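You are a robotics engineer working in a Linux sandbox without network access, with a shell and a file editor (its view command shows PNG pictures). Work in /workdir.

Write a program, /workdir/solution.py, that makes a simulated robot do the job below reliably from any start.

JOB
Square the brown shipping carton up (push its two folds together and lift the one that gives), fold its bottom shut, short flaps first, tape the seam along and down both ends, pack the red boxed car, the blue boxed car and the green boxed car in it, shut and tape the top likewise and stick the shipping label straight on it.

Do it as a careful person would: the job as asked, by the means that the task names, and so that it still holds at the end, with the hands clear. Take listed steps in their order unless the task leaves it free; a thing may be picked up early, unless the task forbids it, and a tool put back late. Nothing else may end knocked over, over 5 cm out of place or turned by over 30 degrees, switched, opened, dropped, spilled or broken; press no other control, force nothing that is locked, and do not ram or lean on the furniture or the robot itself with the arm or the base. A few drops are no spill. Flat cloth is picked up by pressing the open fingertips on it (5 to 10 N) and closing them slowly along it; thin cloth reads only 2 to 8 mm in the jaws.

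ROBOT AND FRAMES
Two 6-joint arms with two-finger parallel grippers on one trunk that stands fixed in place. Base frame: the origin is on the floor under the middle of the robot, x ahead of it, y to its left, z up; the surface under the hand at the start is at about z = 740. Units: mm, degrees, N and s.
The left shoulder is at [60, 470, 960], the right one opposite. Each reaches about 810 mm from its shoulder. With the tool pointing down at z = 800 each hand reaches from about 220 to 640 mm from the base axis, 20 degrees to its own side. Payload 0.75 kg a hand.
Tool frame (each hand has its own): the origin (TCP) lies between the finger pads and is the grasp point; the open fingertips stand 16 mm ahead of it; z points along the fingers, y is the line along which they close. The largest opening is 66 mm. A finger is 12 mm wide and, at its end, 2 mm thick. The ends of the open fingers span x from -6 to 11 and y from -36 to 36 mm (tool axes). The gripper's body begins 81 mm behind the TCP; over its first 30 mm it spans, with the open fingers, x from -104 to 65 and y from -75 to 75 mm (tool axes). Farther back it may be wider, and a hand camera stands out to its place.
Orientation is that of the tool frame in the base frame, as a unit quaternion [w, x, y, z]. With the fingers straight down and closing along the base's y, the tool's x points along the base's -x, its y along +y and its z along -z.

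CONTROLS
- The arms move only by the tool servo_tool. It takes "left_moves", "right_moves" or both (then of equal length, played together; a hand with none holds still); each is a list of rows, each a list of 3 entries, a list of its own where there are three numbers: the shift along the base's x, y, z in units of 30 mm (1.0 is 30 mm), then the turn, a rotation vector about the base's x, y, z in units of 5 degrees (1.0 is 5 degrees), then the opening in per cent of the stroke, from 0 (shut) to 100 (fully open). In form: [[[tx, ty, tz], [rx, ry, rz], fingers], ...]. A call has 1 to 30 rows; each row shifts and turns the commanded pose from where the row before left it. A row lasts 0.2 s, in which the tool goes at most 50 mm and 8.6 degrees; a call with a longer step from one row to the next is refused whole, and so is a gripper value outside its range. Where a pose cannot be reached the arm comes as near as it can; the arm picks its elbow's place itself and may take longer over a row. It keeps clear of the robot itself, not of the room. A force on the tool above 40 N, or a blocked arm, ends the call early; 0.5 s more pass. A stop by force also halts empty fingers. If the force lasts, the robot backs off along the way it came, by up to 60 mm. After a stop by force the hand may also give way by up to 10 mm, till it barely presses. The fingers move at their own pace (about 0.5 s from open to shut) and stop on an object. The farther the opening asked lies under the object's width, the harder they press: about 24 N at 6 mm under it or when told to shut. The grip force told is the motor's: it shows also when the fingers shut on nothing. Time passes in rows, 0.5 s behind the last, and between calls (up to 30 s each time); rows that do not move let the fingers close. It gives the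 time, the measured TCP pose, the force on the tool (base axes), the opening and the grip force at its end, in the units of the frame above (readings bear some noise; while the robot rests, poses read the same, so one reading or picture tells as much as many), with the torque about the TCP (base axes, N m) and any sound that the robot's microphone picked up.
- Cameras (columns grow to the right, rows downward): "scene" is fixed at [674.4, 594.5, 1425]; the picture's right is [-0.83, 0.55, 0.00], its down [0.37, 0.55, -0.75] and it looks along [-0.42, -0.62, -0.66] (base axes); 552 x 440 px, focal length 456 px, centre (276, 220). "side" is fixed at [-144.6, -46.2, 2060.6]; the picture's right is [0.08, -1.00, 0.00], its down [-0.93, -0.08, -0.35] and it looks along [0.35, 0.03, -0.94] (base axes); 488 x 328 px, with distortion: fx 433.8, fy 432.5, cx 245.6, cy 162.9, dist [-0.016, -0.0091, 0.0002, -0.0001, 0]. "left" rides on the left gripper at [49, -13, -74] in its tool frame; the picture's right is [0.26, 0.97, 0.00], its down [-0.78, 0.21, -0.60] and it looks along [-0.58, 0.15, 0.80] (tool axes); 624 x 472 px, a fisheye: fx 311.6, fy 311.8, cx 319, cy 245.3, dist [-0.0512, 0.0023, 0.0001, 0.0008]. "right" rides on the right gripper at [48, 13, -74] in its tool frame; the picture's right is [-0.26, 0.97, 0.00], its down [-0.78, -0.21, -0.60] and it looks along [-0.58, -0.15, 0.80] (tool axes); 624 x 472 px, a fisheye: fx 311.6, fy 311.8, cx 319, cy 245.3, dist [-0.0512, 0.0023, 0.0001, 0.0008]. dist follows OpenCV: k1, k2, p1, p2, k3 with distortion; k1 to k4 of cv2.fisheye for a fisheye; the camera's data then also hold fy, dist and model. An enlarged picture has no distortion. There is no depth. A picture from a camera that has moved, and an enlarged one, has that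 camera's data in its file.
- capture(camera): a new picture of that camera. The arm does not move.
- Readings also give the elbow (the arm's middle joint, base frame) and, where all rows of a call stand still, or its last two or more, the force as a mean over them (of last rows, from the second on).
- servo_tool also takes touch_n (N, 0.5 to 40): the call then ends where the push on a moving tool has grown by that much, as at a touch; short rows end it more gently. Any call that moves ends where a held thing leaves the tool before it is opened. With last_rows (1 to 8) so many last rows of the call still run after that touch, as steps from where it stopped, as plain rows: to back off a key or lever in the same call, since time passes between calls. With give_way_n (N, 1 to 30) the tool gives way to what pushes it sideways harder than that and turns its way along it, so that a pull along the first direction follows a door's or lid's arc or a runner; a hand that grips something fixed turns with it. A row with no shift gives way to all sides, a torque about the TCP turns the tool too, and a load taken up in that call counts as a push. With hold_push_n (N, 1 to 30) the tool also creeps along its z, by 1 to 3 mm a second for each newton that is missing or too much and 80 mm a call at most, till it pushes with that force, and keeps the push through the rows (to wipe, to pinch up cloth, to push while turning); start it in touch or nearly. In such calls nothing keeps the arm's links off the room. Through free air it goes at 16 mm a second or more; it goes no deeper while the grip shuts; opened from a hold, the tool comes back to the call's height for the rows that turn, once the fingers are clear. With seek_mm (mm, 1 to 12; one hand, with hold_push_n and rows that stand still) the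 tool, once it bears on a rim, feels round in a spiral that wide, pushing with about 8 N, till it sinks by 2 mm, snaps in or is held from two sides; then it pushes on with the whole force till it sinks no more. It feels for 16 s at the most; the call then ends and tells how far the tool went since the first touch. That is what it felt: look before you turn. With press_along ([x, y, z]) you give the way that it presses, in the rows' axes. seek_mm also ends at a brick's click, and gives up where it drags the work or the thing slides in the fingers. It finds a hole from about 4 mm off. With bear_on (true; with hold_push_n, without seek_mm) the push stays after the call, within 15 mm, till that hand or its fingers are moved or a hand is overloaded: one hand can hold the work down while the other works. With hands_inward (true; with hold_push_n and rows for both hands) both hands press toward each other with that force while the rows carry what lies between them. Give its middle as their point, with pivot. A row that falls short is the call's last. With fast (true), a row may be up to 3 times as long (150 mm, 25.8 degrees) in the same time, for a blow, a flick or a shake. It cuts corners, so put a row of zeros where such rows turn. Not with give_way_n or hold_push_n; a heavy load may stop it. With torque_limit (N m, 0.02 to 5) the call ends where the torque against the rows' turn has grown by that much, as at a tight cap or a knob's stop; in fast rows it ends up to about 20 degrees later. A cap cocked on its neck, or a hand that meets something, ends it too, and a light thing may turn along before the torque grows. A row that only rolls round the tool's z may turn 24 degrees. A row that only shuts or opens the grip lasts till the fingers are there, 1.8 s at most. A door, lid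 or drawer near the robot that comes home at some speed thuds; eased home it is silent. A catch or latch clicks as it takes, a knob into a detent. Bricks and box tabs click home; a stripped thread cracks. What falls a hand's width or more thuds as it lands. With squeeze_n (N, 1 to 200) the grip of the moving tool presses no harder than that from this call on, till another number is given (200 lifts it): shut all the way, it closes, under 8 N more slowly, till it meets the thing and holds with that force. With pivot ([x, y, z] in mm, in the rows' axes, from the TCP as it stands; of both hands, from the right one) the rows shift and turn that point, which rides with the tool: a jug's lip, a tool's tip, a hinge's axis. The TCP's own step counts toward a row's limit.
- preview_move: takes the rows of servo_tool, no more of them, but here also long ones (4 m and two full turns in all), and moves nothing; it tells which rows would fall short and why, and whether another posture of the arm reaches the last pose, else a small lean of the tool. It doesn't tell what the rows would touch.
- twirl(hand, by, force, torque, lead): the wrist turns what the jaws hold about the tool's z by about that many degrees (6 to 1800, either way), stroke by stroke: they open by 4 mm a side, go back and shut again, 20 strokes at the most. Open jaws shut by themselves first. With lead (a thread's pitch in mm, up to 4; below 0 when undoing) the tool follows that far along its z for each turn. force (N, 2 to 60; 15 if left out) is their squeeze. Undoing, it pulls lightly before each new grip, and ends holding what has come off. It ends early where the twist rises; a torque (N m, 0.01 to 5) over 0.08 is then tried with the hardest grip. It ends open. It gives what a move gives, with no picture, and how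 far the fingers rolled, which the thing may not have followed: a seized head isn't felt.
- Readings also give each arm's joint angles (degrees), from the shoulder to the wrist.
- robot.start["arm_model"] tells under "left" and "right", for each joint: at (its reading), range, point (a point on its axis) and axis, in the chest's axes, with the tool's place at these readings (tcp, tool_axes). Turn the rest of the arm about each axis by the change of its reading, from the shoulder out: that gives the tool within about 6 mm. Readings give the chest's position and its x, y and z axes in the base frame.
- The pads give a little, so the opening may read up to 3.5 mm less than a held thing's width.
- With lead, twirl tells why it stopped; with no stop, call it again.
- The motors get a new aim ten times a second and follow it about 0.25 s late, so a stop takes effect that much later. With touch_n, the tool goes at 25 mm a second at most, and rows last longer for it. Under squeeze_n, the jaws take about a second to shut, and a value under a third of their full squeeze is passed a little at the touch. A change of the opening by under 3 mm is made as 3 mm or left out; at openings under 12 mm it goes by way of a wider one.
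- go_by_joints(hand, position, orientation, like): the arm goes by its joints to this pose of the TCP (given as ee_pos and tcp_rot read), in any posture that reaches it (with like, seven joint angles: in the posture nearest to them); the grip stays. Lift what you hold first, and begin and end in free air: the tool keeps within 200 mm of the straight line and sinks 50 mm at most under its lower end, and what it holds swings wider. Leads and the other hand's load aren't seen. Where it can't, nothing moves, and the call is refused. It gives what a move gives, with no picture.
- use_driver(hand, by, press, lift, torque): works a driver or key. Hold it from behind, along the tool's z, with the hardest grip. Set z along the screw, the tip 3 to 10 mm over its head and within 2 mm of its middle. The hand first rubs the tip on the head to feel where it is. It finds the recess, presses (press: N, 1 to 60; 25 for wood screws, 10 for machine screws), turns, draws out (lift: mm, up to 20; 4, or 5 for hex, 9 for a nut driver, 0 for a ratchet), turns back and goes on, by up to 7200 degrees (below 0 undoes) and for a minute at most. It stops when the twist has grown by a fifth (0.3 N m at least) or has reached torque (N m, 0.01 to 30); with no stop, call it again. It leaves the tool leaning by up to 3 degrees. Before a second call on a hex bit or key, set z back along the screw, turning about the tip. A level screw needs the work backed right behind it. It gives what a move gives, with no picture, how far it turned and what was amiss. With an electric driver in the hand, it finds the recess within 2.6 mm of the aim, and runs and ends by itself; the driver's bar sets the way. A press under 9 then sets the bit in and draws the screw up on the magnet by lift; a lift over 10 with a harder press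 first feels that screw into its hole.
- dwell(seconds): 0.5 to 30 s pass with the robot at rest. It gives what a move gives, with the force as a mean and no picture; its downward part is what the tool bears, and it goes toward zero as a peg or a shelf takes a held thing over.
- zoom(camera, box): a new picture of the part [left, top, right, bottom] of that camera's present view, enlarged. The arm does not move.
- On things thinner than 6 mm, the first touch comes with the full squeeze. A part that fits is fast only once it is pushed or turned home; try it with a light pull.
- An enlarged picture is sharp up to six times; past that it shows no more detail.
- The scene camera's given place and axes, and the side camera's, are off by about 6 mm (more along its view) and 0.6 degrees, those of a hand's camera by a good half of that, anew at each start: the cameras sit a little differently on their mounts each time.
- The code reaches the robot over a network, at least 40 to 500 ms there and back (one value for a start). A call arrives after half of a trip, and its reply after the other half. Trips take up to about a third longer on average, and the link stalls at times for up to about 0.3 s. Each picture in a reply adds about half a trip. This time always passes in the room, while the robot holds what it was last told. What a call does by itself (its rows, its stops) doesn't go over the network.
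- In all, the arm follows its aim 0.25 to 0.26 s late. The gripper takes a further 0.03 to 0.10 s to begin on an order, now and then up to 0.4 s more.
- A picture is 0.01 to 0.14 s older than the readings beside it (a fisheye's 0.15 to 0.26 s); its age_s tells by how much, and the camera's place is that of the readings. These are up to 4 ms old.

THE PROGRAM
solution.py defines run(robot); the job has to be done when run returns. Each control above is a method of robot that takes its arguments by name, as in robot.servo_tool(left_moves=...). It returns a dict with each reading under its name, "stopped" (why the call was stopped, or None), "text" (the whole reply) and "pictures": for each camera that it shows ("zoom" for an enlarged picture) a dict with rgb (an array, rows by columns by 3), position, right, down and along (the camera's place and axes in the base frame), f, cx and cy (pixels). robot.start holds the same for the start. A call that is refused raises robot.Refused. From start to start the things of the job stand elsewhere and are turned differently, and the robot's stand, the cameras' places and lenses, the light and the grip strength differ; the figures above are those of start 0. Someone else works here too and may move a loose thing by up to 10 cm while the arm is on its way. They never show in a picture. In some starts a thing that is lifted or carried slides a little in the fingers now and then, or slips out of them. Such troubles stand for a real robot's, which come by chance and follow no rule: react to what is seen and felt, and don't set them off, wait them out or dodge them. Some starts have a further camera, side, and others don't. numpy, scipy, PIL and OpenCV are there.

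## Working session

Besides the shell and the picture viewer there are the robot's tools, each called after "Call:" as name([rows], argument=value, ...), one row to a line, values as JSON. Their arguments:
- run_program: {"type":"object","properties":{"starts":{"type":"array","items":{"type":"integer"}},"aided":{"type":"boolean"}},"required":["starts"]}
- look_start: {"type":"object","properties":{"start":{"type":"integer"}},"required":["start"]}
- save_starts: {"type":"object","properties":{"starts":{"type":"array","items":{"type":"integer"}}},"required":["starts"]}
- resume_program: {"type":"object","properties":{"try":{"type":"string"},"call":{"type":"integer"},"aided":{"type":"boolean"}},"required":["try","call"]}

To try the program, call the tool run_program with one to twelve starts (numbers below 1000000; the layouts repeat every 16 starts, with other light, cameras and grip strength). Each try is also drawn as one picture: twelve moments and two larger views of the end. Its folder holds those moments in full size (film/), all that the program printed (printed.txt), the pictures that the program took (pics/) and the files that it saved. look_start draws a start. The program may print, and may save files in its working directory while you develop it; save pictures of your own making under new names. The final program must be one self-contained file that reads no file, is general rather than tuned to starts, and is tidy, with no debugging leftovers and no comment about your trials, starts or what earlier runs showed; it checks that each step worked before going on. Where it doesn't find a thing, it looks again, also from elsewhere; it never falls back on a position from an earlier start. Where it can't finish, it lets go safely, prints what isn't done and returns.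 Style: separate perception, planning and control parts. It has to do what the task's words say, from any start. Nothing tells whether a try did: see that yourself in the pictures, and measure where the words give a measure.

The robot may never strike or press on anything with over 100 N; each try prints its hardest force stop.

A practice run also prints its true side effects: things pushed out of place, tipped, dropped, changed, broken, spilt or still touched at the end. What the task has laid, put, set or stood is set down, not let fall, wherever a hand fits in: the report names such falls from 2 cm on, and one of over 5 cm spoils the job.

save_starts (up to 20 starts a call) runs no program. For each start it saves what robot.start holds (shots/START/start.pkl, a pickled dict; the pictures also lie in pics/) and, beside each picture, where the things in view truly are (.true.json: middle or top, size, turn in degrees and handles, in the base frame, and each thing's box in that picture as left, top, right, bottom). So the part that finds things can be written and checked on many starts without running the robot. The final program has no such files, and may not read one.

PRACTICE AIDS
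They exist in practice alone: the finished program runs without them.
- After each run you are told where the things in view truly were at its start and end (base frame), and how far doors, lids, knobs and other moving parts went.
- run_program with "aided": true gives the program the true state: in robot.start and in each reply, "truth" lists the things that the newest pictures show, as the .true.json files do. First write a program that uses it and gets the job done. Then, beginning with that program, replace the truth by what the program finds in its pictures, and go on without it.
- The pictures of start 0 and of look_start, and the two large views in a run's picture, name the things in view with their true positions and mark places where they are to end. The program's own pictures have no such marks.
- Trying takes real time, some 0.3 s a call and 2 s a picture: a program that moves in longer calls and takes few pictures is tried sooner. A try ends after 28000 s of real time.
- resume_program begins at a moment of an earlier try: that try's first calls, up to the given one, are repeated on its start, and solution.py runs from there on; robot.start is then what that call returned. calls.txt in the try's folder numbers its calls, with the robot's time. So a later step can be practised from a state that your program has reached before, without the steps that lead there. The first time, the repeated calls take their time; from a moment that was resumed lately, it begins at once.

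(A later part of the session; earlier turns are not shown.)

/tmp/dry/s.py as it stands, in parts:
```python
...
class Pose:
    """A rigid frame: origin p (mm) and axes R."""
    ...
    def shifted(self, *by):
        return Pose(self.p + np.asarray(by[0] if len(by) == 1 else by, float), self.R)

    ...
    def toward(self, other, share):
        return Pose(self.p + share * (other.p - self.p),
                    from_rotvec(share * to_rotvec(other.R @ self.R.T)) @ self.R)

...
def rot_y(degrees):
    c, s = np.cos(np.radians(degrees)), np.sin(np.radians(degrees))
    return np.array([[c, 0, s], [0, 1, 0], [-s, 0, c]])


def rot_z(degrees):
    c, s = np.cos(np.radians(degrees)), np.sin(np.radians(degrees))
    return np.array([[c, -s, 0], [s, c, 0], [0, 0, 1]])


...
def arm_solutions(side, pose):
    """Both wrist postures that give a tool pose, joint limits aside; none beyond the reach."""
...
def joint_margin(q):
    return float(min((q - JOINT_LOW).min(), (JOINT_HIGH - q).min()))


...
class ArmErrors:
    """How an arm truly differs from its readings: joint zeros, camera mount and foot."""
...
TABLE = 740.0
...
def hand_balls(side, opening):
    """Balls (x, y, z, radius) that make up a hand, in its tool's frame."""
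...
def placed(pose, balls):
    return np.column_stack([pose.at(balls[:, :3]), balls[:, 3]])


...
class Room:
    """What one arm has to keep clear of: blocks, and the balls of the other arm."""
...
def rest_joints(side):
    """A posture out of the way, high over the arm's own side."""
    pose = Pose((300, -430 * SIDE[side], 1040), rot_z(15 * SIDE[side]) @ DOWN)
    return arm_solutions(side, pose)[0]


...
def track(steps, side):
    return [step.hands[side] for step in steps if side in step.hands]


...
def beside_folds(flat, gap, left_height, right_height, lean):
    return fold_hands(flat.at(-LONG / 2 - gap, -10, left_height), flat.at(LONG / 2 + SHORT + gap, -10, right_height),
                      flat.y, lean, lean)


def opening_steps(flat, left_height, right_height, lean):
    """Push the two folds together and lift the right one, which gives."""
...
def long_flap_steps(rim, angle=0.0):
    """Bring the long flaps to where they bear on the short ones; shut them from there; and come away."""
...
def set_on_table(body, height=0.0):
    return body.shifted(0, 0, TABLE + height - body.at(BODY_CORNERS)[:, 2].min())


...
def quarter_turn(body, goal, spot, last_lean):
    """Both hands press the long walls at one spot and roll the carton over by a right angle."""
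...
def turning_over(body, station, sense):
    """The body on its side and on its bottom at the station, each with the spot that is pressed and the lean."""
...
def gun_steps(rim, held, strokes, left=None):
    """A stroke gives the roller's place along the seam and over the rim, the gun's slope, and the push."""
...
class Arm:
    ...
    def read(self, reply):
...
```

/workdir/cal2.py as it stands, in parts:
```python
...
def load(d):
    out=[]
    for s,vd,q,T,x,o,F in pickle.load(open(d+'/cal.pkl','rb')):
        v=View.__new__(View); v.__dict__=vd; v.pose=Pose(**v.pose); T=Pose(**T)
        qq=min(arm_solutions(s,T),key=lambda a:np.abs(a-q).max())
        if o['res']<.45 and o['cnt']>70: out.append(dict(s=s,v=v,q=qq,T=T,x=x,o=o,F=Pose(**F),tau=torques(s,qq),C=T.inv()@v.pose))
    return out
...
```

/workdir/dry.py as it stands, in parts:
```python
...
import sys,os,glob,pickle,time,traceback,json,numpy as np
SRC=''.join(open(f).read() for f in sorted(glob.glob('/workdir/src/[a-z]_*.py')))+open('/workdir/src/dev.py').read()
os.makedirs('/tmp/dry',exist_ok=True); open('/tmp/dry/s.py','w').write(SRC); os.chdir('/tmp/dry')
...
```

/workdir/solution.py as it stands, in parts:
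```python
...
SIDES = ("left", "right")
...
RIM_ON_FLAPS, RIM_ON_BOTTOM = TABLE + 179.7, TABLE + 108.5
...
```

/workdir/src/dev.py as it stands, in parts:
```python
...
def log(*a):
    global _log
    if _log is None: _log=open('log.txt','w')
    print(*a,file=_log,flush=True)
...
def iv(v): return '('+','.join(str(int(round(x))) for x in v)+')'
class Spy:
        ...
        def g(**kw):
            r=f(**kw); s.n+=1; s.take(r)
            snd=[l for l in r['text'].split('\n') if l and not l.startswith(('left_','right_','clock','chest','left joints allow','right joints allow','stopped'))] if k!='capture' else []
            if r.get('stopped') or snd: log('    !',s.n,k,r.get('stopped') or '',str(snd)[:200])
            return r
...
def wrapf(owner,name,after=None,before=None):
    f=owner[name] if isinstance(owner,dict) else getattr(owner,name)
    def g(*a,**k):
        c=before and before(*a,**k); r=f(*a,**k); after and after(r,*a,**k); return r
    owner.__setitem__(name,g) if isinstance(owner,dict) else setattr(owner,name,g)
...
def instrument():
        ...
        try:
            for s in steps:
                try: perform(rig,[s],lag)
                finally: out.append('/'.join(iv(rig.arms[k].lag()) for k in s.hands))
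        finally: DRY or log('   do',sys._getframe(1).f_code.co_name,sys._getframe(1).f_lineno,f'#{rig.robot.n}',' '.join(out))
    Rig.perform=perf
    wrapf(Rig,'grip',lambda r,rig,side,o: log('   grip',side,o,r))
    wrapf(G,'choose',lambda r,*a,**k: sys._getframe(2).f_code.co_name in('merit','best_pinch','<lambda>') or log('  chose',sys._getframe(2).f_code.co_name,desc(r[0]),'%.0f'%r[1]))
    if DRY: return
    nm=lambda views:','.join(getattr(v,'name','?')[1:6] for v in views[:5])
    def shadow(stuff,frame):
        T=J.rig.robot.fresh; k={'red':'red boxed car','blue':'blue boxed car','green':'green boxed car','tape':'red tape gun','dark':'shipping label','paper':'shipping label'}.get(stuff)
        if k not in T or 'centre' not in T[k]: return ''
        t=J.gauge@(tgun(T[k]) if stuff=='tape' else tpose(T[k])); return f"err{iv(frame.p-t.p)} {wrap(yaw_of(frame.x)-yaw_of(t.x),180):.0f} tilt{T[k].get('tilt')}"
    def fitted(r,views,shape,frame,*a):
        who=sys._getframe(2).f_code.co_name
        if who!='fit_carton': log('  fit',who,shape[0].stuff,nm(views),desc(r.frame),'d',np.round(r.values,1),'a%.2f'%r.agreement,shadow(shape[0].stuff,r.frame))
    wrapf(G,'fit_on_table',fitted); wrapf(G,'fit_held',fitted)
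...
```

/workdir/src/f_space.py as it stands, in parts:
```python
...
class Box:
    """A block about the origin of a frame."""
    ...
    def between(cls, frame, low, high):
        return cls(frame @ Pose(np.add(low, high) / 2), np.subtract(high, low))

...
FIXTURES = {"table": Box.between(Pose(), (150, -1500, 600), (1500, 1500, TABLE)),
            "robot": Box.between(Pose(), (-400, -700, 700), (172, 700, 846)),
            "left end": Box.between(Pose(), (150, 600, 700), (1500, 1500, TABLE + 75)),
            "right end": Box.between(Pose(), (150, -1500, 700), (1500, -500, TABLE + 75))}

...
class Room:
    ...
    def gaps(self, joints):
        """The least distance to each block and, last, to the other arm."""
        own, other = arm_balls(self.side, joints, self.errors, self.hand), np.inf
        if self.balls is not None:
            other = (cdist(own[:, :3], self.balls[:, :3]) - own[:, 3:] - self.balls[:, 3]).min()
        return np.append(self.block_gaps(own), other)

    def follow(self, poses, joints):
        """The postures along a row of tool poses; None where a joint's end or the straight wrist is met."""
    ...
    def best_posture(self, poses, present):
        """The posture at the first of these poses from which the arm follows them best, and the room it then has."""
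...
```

```bash
cd /workdir && python3 - <<'E'
p='src/f_space.py'; s=open(p).read()
s=s.replace('''"left end": Box.between(Pose(), (150, 600, 700), (1500, 1500, TABLE + 75)),''','''"table left": Box.between(Pose(), (150, 620, 700), (1500, 1500, TABLE + 60)),''').replace('''"right end": Box.between(Pose(), (150, -1500, 700), (1500, -500, TABLE + 75))''','''"table right": Box.between(Pose(), (150, -1500, 700), (1500, -560, TABLE + 60))''')
open(p,'w').write(s)
p='src/dev.py'; s=open(p).read()
s=s.replace('''    if DRY: return
''','''    def explain(rig,steps,grips,without=('carton',),pace=1):
        for side,grip in grips.items():
            hand=rig.arms[side].hand(grip); P=track(steps,side); q,sc=rig.best_posture(side,P,without,hand)
            if q is not None and sc<10:
                room=rig.room(side,without,hand,True); P=[a.toward(b,x) for a,b in zip(P,P[1:]+P[-1:]) for x in (0,.25,.5,.75)]; w=[]
                for i,q in enumerate(room.follow(P,q) or []): g=room.gaps(q)[:-1]; w.append(min((g.min(),room.names[g.argmin()]),(2*joint_margin(q),'joint'),(q[2]-20,'elbow'),(2*abs(q[4])-10,'wrist'))+(i/4,iv(q)))
                log('  tight',[f.name for f in traceback.extract_stack() if f.name in dir(Job) and f.name not in('at_carton','achieve','attempt')][-1],side,'%.0f'%sc,'%.0f %s step%.1f %s'%min(w) if w else '')
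    wrapf(Rig,'begin',before=explain)
    if DRY: return
''')
open(p,'w').write(s)
E
(python3 dry.py 0:4 > /tmp/d1.txt & python3 dry.py 4:8 > /tmp/d2.txt; wait; cat /tmp/d1.txt /tmp/d2.txt | cut -c1-220)
```

```text
0 0s cpu0 -inf 
   rig.begin([Step(beside_folds(flat, 6, height, height, lean)) for height in (50, 4)]
                    ~~~~~~~~~~~~^^^^^^^^^^^^^^^^^^^^^^^^^^^^^^^
  File "/tmp/dry/s.py", line 1055, in beside_folds
    return fold_hands(flat.at(-LONG / 2 - gap, -10, left_height), flat.at(LONG / 2 + SHORT + gap, -10, right_height),
                      flat.y, lean, lean)
  File "/tmp/dry/s.py", line 1050, in fold_hands
    return {"left": reaching(left, axes_zx(turn(fold, -left_lean) @ down, across), CAMERA_EDGE),
                                                      ^^^^^^^^^^
TypeError: bad operand type for unary -: 'NoneType'
1 382s cpu26 3 22 22 21 8 -5 
   tight open_flat_carton left 3 4 green car box step7.0 (22,50,76,35,55,78) 
   tight reach_for right 8 8 carton step0.0 (50,27,109,-33,67,-41) 
   tight put_gun_back right 4 4 carton step1.0 (51,43,106,-46,73,-28) 
   tight turn_over right -5 7 robot step0.0 (53,31,151,-9,-92,-90) 
   TROUBLE 139 the right arm finds no way @ achieve:1859 roll:2133 at_carton:1890 begin:1547 go:1567 
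   TROUBLE 144 the right arm finds no way @ turn_over:2146 achieve:1863 see_carton:1802 look_from:1675 go:1567 
   GAVE UP Trouble('the right arm finds no way')
2 0s cpu0 -inf 
   rig.begin([Step(beside_folds(flat, 6, height, height, lean)) for height in (50, 4)]
                    ~~~~~~~~~~~~^^^^^^^^^^^^^^^^^^^^^^^^^^^^^^^
  File "/tmp/dry/s.py", line 1055, in beside_folds
    return fold_hands(flat.at(-LONG / 2 - gap, -10, left_height), flat.at(LONG / 2 + SHORT + gap, -10, right_height),
                      flat.y, lean, lean)
  File "/tmp/dry/s.py", line 1050, in fold_hands
    return {"left": reaching(left, axes_zx(turn(fold, -left_lean) @ down, across), CAMERA_EDGE),
                                                      ^^^^^^^^^^
TypeError: bad operand type for unary -: 'NoneType'
3 431s cpu46 -21 22 22 21 22 -5 
   tight open_flat_carton left -21 -19 red car box step7.0 (28,47,85,47,50,71) 
   tight open_flat_carton right 0 2 gun handle step1.0 (31,25,125,44,20,96) 
   WARN open_flat_carton left red car box -0 
   WARN open_flat_carton right gun handle 2 
   tight turn_over right -5 7 robot step0.0 (53,31,151,-9,-92,-90) 
   TROUBLE 139 the right arm finds no way @ achieve:1859 roll:2133 at_carton:1890 begin:1547 go:1567 
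   tight turn_over right -5 7 robot step0.0 (53,31,151,-9,-92,-90) 
   TROUBLE 148 the right arm finds no way @ achieve:1859 roll:2133 at_carton:1890 begin:1547 go:1567 
   tight turn_over right -5 7 robot step0.0 (53,31,151,-9,-92,-90) 
   TROUBLE 157 the right arm finds no way @ achieve:1859 roll:2133 at_carton:1890 begin:1547 go:1567 
   TROUBLE 163 the right arm finds no way @ <module>:57 one:51 turn_over:2146 achieve:1866 
   GAVE UP Trouble('the right arm finds no way')
4 298s cpu90 -11 22 22 22 -30 -30 -30 -30 -30 -30 -30 -30 -30 
   tight open_flat_carton left 6 7 blue car box step7.0 (20,38,105,52,46,55) 
   tight open_flat_carton right -14 -12 gun handle step1.0 (47,27,121,34,17,120) 
   WARN open_flat_carton right gun handle -3 
   tight reach_for right -30 -29 carton step0.0 (52,32,100,-30,73,-41) 
   TROUBLE 92 the right arm finds no way @ attempt:1849 take_gun:2062 reach_for:1912 begin:1547 go:1567 
   tight reach_for right -30 -29 carton step0.0 (52,32,100,-30,73,-41) 
   TROUBLE 96 the right arm finds no way @ attempt:1849 take_gun:2062 reach_for:1912 begin:1547 go:1567 
   tight reach_for right -30 -29 carton step0.0 (52,32,100,-30,73,-41) 
   TROUBLE 99 the right arm finds no way @ attempt:1849 take_gun:2062 reach_for:1912 begin:1547 go:1567 
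   tight reach_for right -30 -29 carton step0.0 (52,32,100,-30,73,-41) 
   TROUBLE 104 the right arm finds no way @ attempt:1849 take_gun:2062 reach_for:1912 begin:1547 go:1567 
   tight reach_for right -30 -29 carton step0.0 (52,32,100,-30,73,-41) 
   TROUBLE 107 the right arm finds no way @ attempt:1849 take_gun:2062 reach_for:1912 begin:1547 go:1567 
   tight reach_for right -30 -29 carton step0.0 (52,32,100,-30,73,-41) 
   TROUBLE 110 the right arm finds no way @ attempt:1849 take_gun:2062 reach_for:1912 begin:1547 go:1567 
   tight reach_for right -30 -29 carton step0.0 (52,32,100,-30,73,-41) 
   TROUBLE 115 the right arm finds no way @ attempt:1849 take_gun:2062 reach_for:1912 begin:1547 go:1567 
   tight reach_for right -30 -29 carton step0.0 (52,32,100,-30,73,-41) 
   TROUBLE 118 the right arm finds no way @ attempt:1849 take_gun:2062 reach_for:1912 begin:1547 go:1567 
   tight reach_for right -30 -29 carton step0.0 (52,32,100,-30,73,-41) 
   TROUBLE 121 the right arm finds no way @ attempt:1849 take_gun:2062 reach_for:1912 begin:1547 go:1567 
   TROUBLE 125 the right arm finds no way @ <module>:57 one:51 tape:2053 achieve:1866 
   GAVE UP Trouble('the right arm finds no way')
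5 431s cpu34 -10 22 22 21 22 -5 
   tight open_flat_carton left -10 -8 blue car box step7.0 (32,46,87,48,47,72) 
   tight open_flat_carton right -13 -12 gun handle step1.0 (30,21,135,56,16,83) 
   WARN open_flat_carton right gun handle 1 
   WARN open_flat_carton left blue car box -5 
   tight turn_over right -5 7 robot step0.0 (53,31,151,-9,-92,-90) 
   TROUBLE 140 the right arm finds no way @ achieve:1859 roll:2133 at_carton:1890 begin:1547 go:1567 
   tight turn_over right -5 7 robot step0.0 (53,31,151,-9,-92,-90) 
   TROUBLE 149 the right arm finds no way @ achieve:1859 roll:2133 at_carton:1890 begin:1547 go:1567 
   tight turn_over right -5 7 robot step0.0 (53,31,151,-9,-92,-90) 
   TROUBLE 158 the right arm finds no way @ achieve:1859 roll:2133 at_carton:1890 begin:1547 go:1567 
   TROUBLE 164 the right arm finds no way @ <module>:57 one:51 turn_over:2146 achieve:1866 
   GAVE UP Trouble('the right arm finds no way')
6 298s cpu71 8 18 22 3 -48 -48 -48 -48 -48 -48 -48 -48 -48 
   tight open_flat_carton right 5 6 gun roll step1.0 (36,42,90,27,46,89) 
   tight reach_for right -48 -50 carton step0.2 (56,38,90,-26,78,-37) 
   TROUBLE 92 the right arm finds no way @ attempt:1849 take_gun:2062 reach_for:1912 begin:1547 go:1567 
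   tight reach_for right -48 -50 carton step0.2 (56,38,90,-26,78,-37) 
   TROUBLE 96 the right arm finds no way @ attempt:1849 take_gun:2062 reach_for:1912 begin:1547 go:1567 
   tight reach_for right -48 -50 carton step0.2 (56,38,90,-26,78,-37) 
   TROUBLE 99 the right arm finds no way @ attempt:1849 take_gun:2062 reach_for:1912 begin:1547 go:1567 
   tight reach_for right -48 -50 carton step0.2 (56,38,90,-26,78,-37) 
   TROUBLE 104 the right arm finds no way @ attempt:1849 take_gun:2062 reach_for:1912 begin:1547 go:1567 
   tight reach_for right -48 -50 carton step0.2 (56,38,90,-26,78,-37) 
   TROUBLE 107 the right arm finds no way @ attempt:1849 take_gun:2062 reach_for:1912 begin:1547 go:1567 
   tight reach_for right -48 -50 carton step0.2 (56,38,90,-26,78,-37) 
   TROUBLE 110 the right arm finds no way @ attempt:1849 take_gun:2062 reach_for:1912 begin:1547 go:1567 
   tight reach_for right -48 -50 carton step0.2 (56,38,90,-26,78,-37) 
   TROUBLE 115 the right arm finds no way @ attempt:1849 take_gun:2062 reach_for:1912 begin:1547 go:1567 
   tight reach_for right -48 -50 carton step0.2 (56,38,90,-26,78,-37) 
   TROUBLE 118 the right arm finds no way @ attempt:1849 take_gun:2062 reach_for:1912 begin:1547 go:1567 
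   tight reach_for right -48 -50 carton step0.2 (56,38,90,-26,78,-37) 
   TROUBLE 121 the right arm finds no way @ attempt:1849 take_gun:2062 reach_for:1912 begin:1547 go:1567 
   TROUBLE 125 the right arm finds no way @ <module>:57 one:51 tape:2053 achieve:1866 
   GAVE UP Trouble('the right arm finds no way')
7 427s cpu35 3 22 22 21 6 -5 
   tight open_flat_carton left 3 5 green car box step7.0 (24,48,79,37,50,83) 
   tight reach_for right 6 7 robot step0.5 (55,19,133,-37,54,-29) 
   tight put_gun_back right 6 6 robot step0.8 (59,32,128,-45,67,-17) 
   WARN put_gun_back right robot -15 
   tight turn_over right -5 7 robot step0.0 (53,31,151,-9,-92,-90) 
   TROUBLE 138 the right arm finds no way @ achieve:1859 roll:2133 at_carton:1890 begin:1547 go:1567 
   WARN get_clear right robot -15 
   tight turn_over right -5 7 robot step0.0 (53,31,151,-9,-92,-90) 
   TROUBLE 147 the right arm finds no way @ achieve:1859 roll:2133 at_carton:1890 begin:1547 go:1567 
   tight turn_over right -5 7 robot step0.0 (53,31,151,-9,-92,-90) 
   TROUBLE 156 the right arm finds no way @ achieve:1859 roll:2133 at_carton:1890 begin:1547 go:1567 
   TROUBLE 162 the right arm finds no way @ <module>:57 one:51 turn_over:2146 achieve:1866 
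   GAVE UP Trouble('the right arm finds no way')
```

```bash
cd /workdir && cat > t6.py <<'E'
from tl import *
LAY=pickle.load(open('layouts.pkl','rb'))
def setup(s):
    L={k:Pose(v[:3],rot_z(v[3])) for k,v in LAY[s].items()}; B=dict(FIXTURES)
    for n in L:
        if n!='flat': B.update({f'{n} {k}':b for k,b in (leaflet_boxes if n=='leaflet' else THINGS[n].boxes)(L[n]).items()})
    return L,B
def why(side,poses,B,hand,without=()):
    room=Room(side,ArmErrors(side),hand,{k:b for k,b in B.items() if not k.startswith(tuple(without))}); q,sc=room.best_posture(poses,rest_joints(side))
    if q is None: return -99,'x'
    P=[a.toward(b,x) for a,b in zip(poses,poses[1:]+poses[-1:]) for x in (0,.25,.5,.75)]; w=[(30,'')]
    for q in room.follow(P,q) or []: g=room.gaps(q)[:-1]; w.append(min((g.min(),room.names[g.argmin()].split()[0][:3]),(2*joint_margin(q),'j'),(q[2]-20,'e'),(2*abs(q[4])-10,'w')))
    return min(w)[0],min(w)[1]+'-'*int(q[4]<0)
f=lambda r:'%3.0f%-4s'%r if r[0]>-99 else '  x    '
if __name__=='__main__':
  for s in range(16):
    L,B=setup(s); flat=L['flat']; o=f'{s:2d} L'
    for lean in (20,10,0,-10):
        o+=f(why('left',[beside_folds(flat,8,h,h,lean)['left'] for h in (50,3)],B,hand_balls('left',50),('table',)))
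    o+=' R'
    for lean in (20,14,8,0):
        o+=f(why('right',[beside_folds(flat,8,50,50,lean)['right'],beside_folds(flat,8,4,4,lean)['right']]+track(opening_steps(flat,4,6,lean),'right'),B,hand_balls('right',50),('table',)))
    print(o)
E
python3 t6.py
cat > t7.py <<'E'
from t6 import *
B=dict(FIXTURES); hg=np.concatenate([hand_balls('right',22),placed(HANGING_GUN,GUN_BALLS)])
for yaw in (-45,-28,-12):
  print('yaw',yaw,'cells: longL/longR/stroke/flipR')
  for x in (360,390,420,450):
    o=f'{x} '
    for y in (-60,-25,15,55,95):
        rim=Pose((x,y,TABLE+RIM_ON_FLAPS),rot_z(yaw)); st=sum(long_flap_steps(rim,-20)[:2],[]); top=rim.shifted(0,0,RIM_ON_BOTTOM-RIM_ON_FLAPS); st2=sum(long_flap_steps(top,-20)[:2],[])
        g=lambda *r:'%3.0f%-2s'%(min(r)[0],min(r)[1][:1]+'-'*('-' in min(r)[1])) if min(r)[0]>-99 else '  x  '
        body=set_on_table(Pose(rim.p,rim.R@rot_y(180))); fl=[]
        for sense in (1,-1):
            (ly,*a),_=turning_over(body,Pose((385,-5,0),rot_z(-8)),sense); q=quarter_turn(body,ly,*a); fl.append(min(why(k,track(q,k),B,hand_balls(k,50)) for k in SIDES))
        o+='|'+g(*[why('left',track(s_,'left'),B,hand_balls('left',50)) for s_ in (st,st2)])+g(*[why('right',track(s_,'right'),B,hand_balls('right',0)) for s_ in (st,st2)])+g(*[why('right',track(gun_steps(r,HANGING_GUN,WHOLE_STROKE),'right'),B,hg) for r in (rim,top)])+g(max(fl))
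    print(o)
E
python3 t7.py
```

```text
 0 L  x      x      x      x     R-23fee -19fee -15fee -11fee 
 1 L 24gre  30     30     30     R 14gun  25gun  29gun  25e   
 2 L  x     24w    30     20j    R  x      x      x      x    
 3 L-13red  -8red  -3red   3red  R  1gun   3gun   7gun  13gun 
 4 L 28blu  30     30     30     R-13gun -11gun  -9gun  -5gun 
 5 L -7blu   2blu  11blu  20blu  R-12gun  -8gun  -4gun   3gun 
 6 L 13w    29w    30     28j    R  6gun  18gun  19gun  18gun 
 7 L 21gre  30     30     30j    R 30     30     30     27e   
 8 L -7blu   2blu  11blu  21blu  R -6gun  -3gun   0gun   4gun 
 9 L -5red   4red  12red  18j    R-13fee  -1fee  12fee  19e   
10 L 19red  30     30     30     R-10gun  -7gun  -3gun   0gun 
11 L 19blu  30     30     30     R  4gun  16gun  27gun  30    
12 L  9blu  11blu  13blu  17blu  R  4gun  16gun  22gun  26gun 
13 L 19gre  30     30     30     R  8j     8j     8j     x    
14 L 16blu  28blu  30     30     R-11gun  -5gun   0gun   8gun 
15 L  2blu  11blu  20blu  29blu  R  3gun   3gun   6gun   x    
yaw -45 cells: longL/longR/stroke/flipR
360 |  x   15j   x    x  |  x    x    x    x  | 11j   x    x    x  | 19j   x    x    x  | 24j   x    x    x  
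390 |  x   22w   x    x  |  x    x    x    x  |  x    x    x    x  |  x    x    x    x  |  9j   x    x    x  
420 |  x   26w-  x    x  |  x    x    x    x  |  x    x    x    x  |  x    x    x    x  |  x    x    x    x  
450 |  x   30w-  x    x  |  x   24w-  x    x  |  x    x    x    x  |  x    x    x    x  |  x    x    x    x  
yaw -28 cells: longL/longR/stroke/flipR
360 | 30   30   27e   8j | 30   30    x   16j | 30   22j   x   23j | 30   24j   x   27j | 30   26j   x   30  
390 | 29j  26j  23e  14r-| 30   27j   2e  14r-| 30   29j   x   14r-| 30   30    x   17j | 30   30    x   21j 
420 | 17j  30    x   24r-| 23j  30    x   21j-| 29j  30    x   16j-| 30   30    x   10j-| 30   30    x    8j 
450 |  x   30    x   16j-|  8j  30    x   19j-| 16j  30    x   13j-| 21j  30    x    7j-| 24j  30    x    x  
yaw -12 cells: longL/longR/stroke/flipR
360 | 30   30    x   30  | 30   30    x   30  | 30   30    x   30  | 30   30    x   30  | 30   30    x   30  
390 | 30   30    x   30--| 30   30    x   30--| 30   30    x   30--| 30   30    x   30--| 30   30    x   30  
420 | 30   30    x   30--| 30   30    x   30--| 30   30    x   30--| 30   30    x   30--| 30   30    x   30  
450 | 30   30    x   30--| 30   30    x   30--| 30   30    x   30--| 30   30    x   30--| 30   30    x   30j 
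```

```bash
cd /workdir && cat > t7.py <<'E'
from t6 import *
B=dict(FIXTURES); hg=np.concatenate([hand_balls('right',22),placed(HANGING_GUN,GUN_BALLS)])
g=lambda *r:'%3.0f%-2s'%(min(r)[0],min(r)[1][:1]+'-'*('-' in min(r)[1])) if min(r)[0]>-99 else '  x  '
for yaw in (-38,-30,-22,-14):
  print('yaw',yaw,'cells: long/stroke bottom/stroke top/flip')
  for x in (305,330,355,380):
    o=f'{x} '
    for y in (-60,-25,10,45):
        rim=Pose((x,y,TABLE+RIM_ON_FLAPS),rot_z(yaw)); st=sum(long_flap_steps(rim,-20)[:2],[]); top=rim.shifted(0,0,RIM_ON_BOTTOM-RIM_ON_FLAPS); st2=sum(long_flap_steps(top,-20)[:2],[])
        body=set_on_table(Pose(rim.p,rim.R@rot_y(180))); fl=[]
        for sense in (1,-1):
            (ly,*a),_=turning_over(body,Pose((385,-5,0),rot_z(-8)),sense); q=quarter_turn(body,ly,*a); fl.append(min(why(k,track(q,k),B,hand_balls(k,50)) for k in SIDES))
        o+='|'+g(*[why(k,track(s_,k),B,hand_balls(k,50*(k=='left'))) for s_ in (st,st2) for k in SIDES])+''.join(g(why('right',track(gun_steps(r,HANGING_GUN,WHOLE_STROKE),'right'),B,hg)) for r in (rim,top))+g(max(fl))
    print(o)
rim=Pose((360,-25,TABLE+RIM_ON_FLAPS),rot_z(-45))
for P in track(gun_steps(rim,HANGING_GUN,WHOLE_STROKE),'right')[::2]: print([iv(q) for q in arm_solutions('right',P)][:1],end='')
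E
python3 t7.py
```

```text
yaw -38 cells: long/stroke bottom/stroke top/flip
305 | 14r-  x    x  -37r-| 14j   x    x    6r-|  x    x    x    6r-|  x    x    x    6r-
330 | 26w   x    2e -36r-| 20w   x    x  -36r-|  x    x    x    6r-|  x    x    x    6r-
355 | 17j   x    8e -11r-| 25j   x    x  -11r-|  x    x    x  -11r-|  x    x    x    6j 
380 |  x    x   10e   6r-| 13j   x    x    6r-| 20j   x    x    x  |  x    x    x    x  
yaw -30 cells: long/stroke bottom/stroke top/flip
305 | 30   11e -19r  10r | 30    x  -19r  10r | 28w-  x    x   10r-| 23w-  x    x   10r-
330 | 30   16e   3r  15j | 30    x    3r  18j | 30    x    x   24r-| 27w-  x    x   24r-
355 | 30   19e  26r   6r-| 30    x   20e  13j | 30    x    x   19j | 30    x    x   24j 
380 | 20j  21e  30    7r-| 22j   x   22e   7r-| 23j   x    x    9j | 24j   x    x   15j 
yaw -22 cells: long/stroke bottom/stroke top/flip
305 | 30   24r -20r  18j | 30   22e -20r  30  | 30    x  -20r  30  | 21j   x    x   30  
330 | 21j  30   -3r  30  | 23j  26e  -3r  30  | 25j   x   -3r  30  | 27j   x    x   30  
355 | 27j  26e  19r  23j | 29j  16e  19r  29j | 30    x   19r  30  | 30    x    x   30  
380 | 30   10e  30   17r-| 30    x   21e  22j | 30    x    5e  27j | 30    x    x   30  
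yaw -14 cells: long/stroke bottom/stroke top/flip
305 | 27j  23r -23r  30  | 29j  22e -23r  30  | 30    4e -23r  30  | 30    x  -23r  30  
330 | 30   19e  -5r  30  | 30    x   -5r  30  | 30    x   -5r  30  | 30    x    x   30  
355 | 30    x   15r  30  | 30    x   11e  30  | 30    x    x   30  | 30    x    x   30  
380 | 30    x    4e  30j | 30    x    x   30  | 30    x    x   30  | 30    x    x   30  
['(28,15,78,19,55,-21)']['(31,14,81,20,53,-19)']['(36,12,74,9,59,-11)']['(38,12,73,5,59,-8)']['(42,12,69,-2,63,-4)']['(48,12,70,-9,62,2)']['(58,14,68,-19,66,11)'][][][][][]
```

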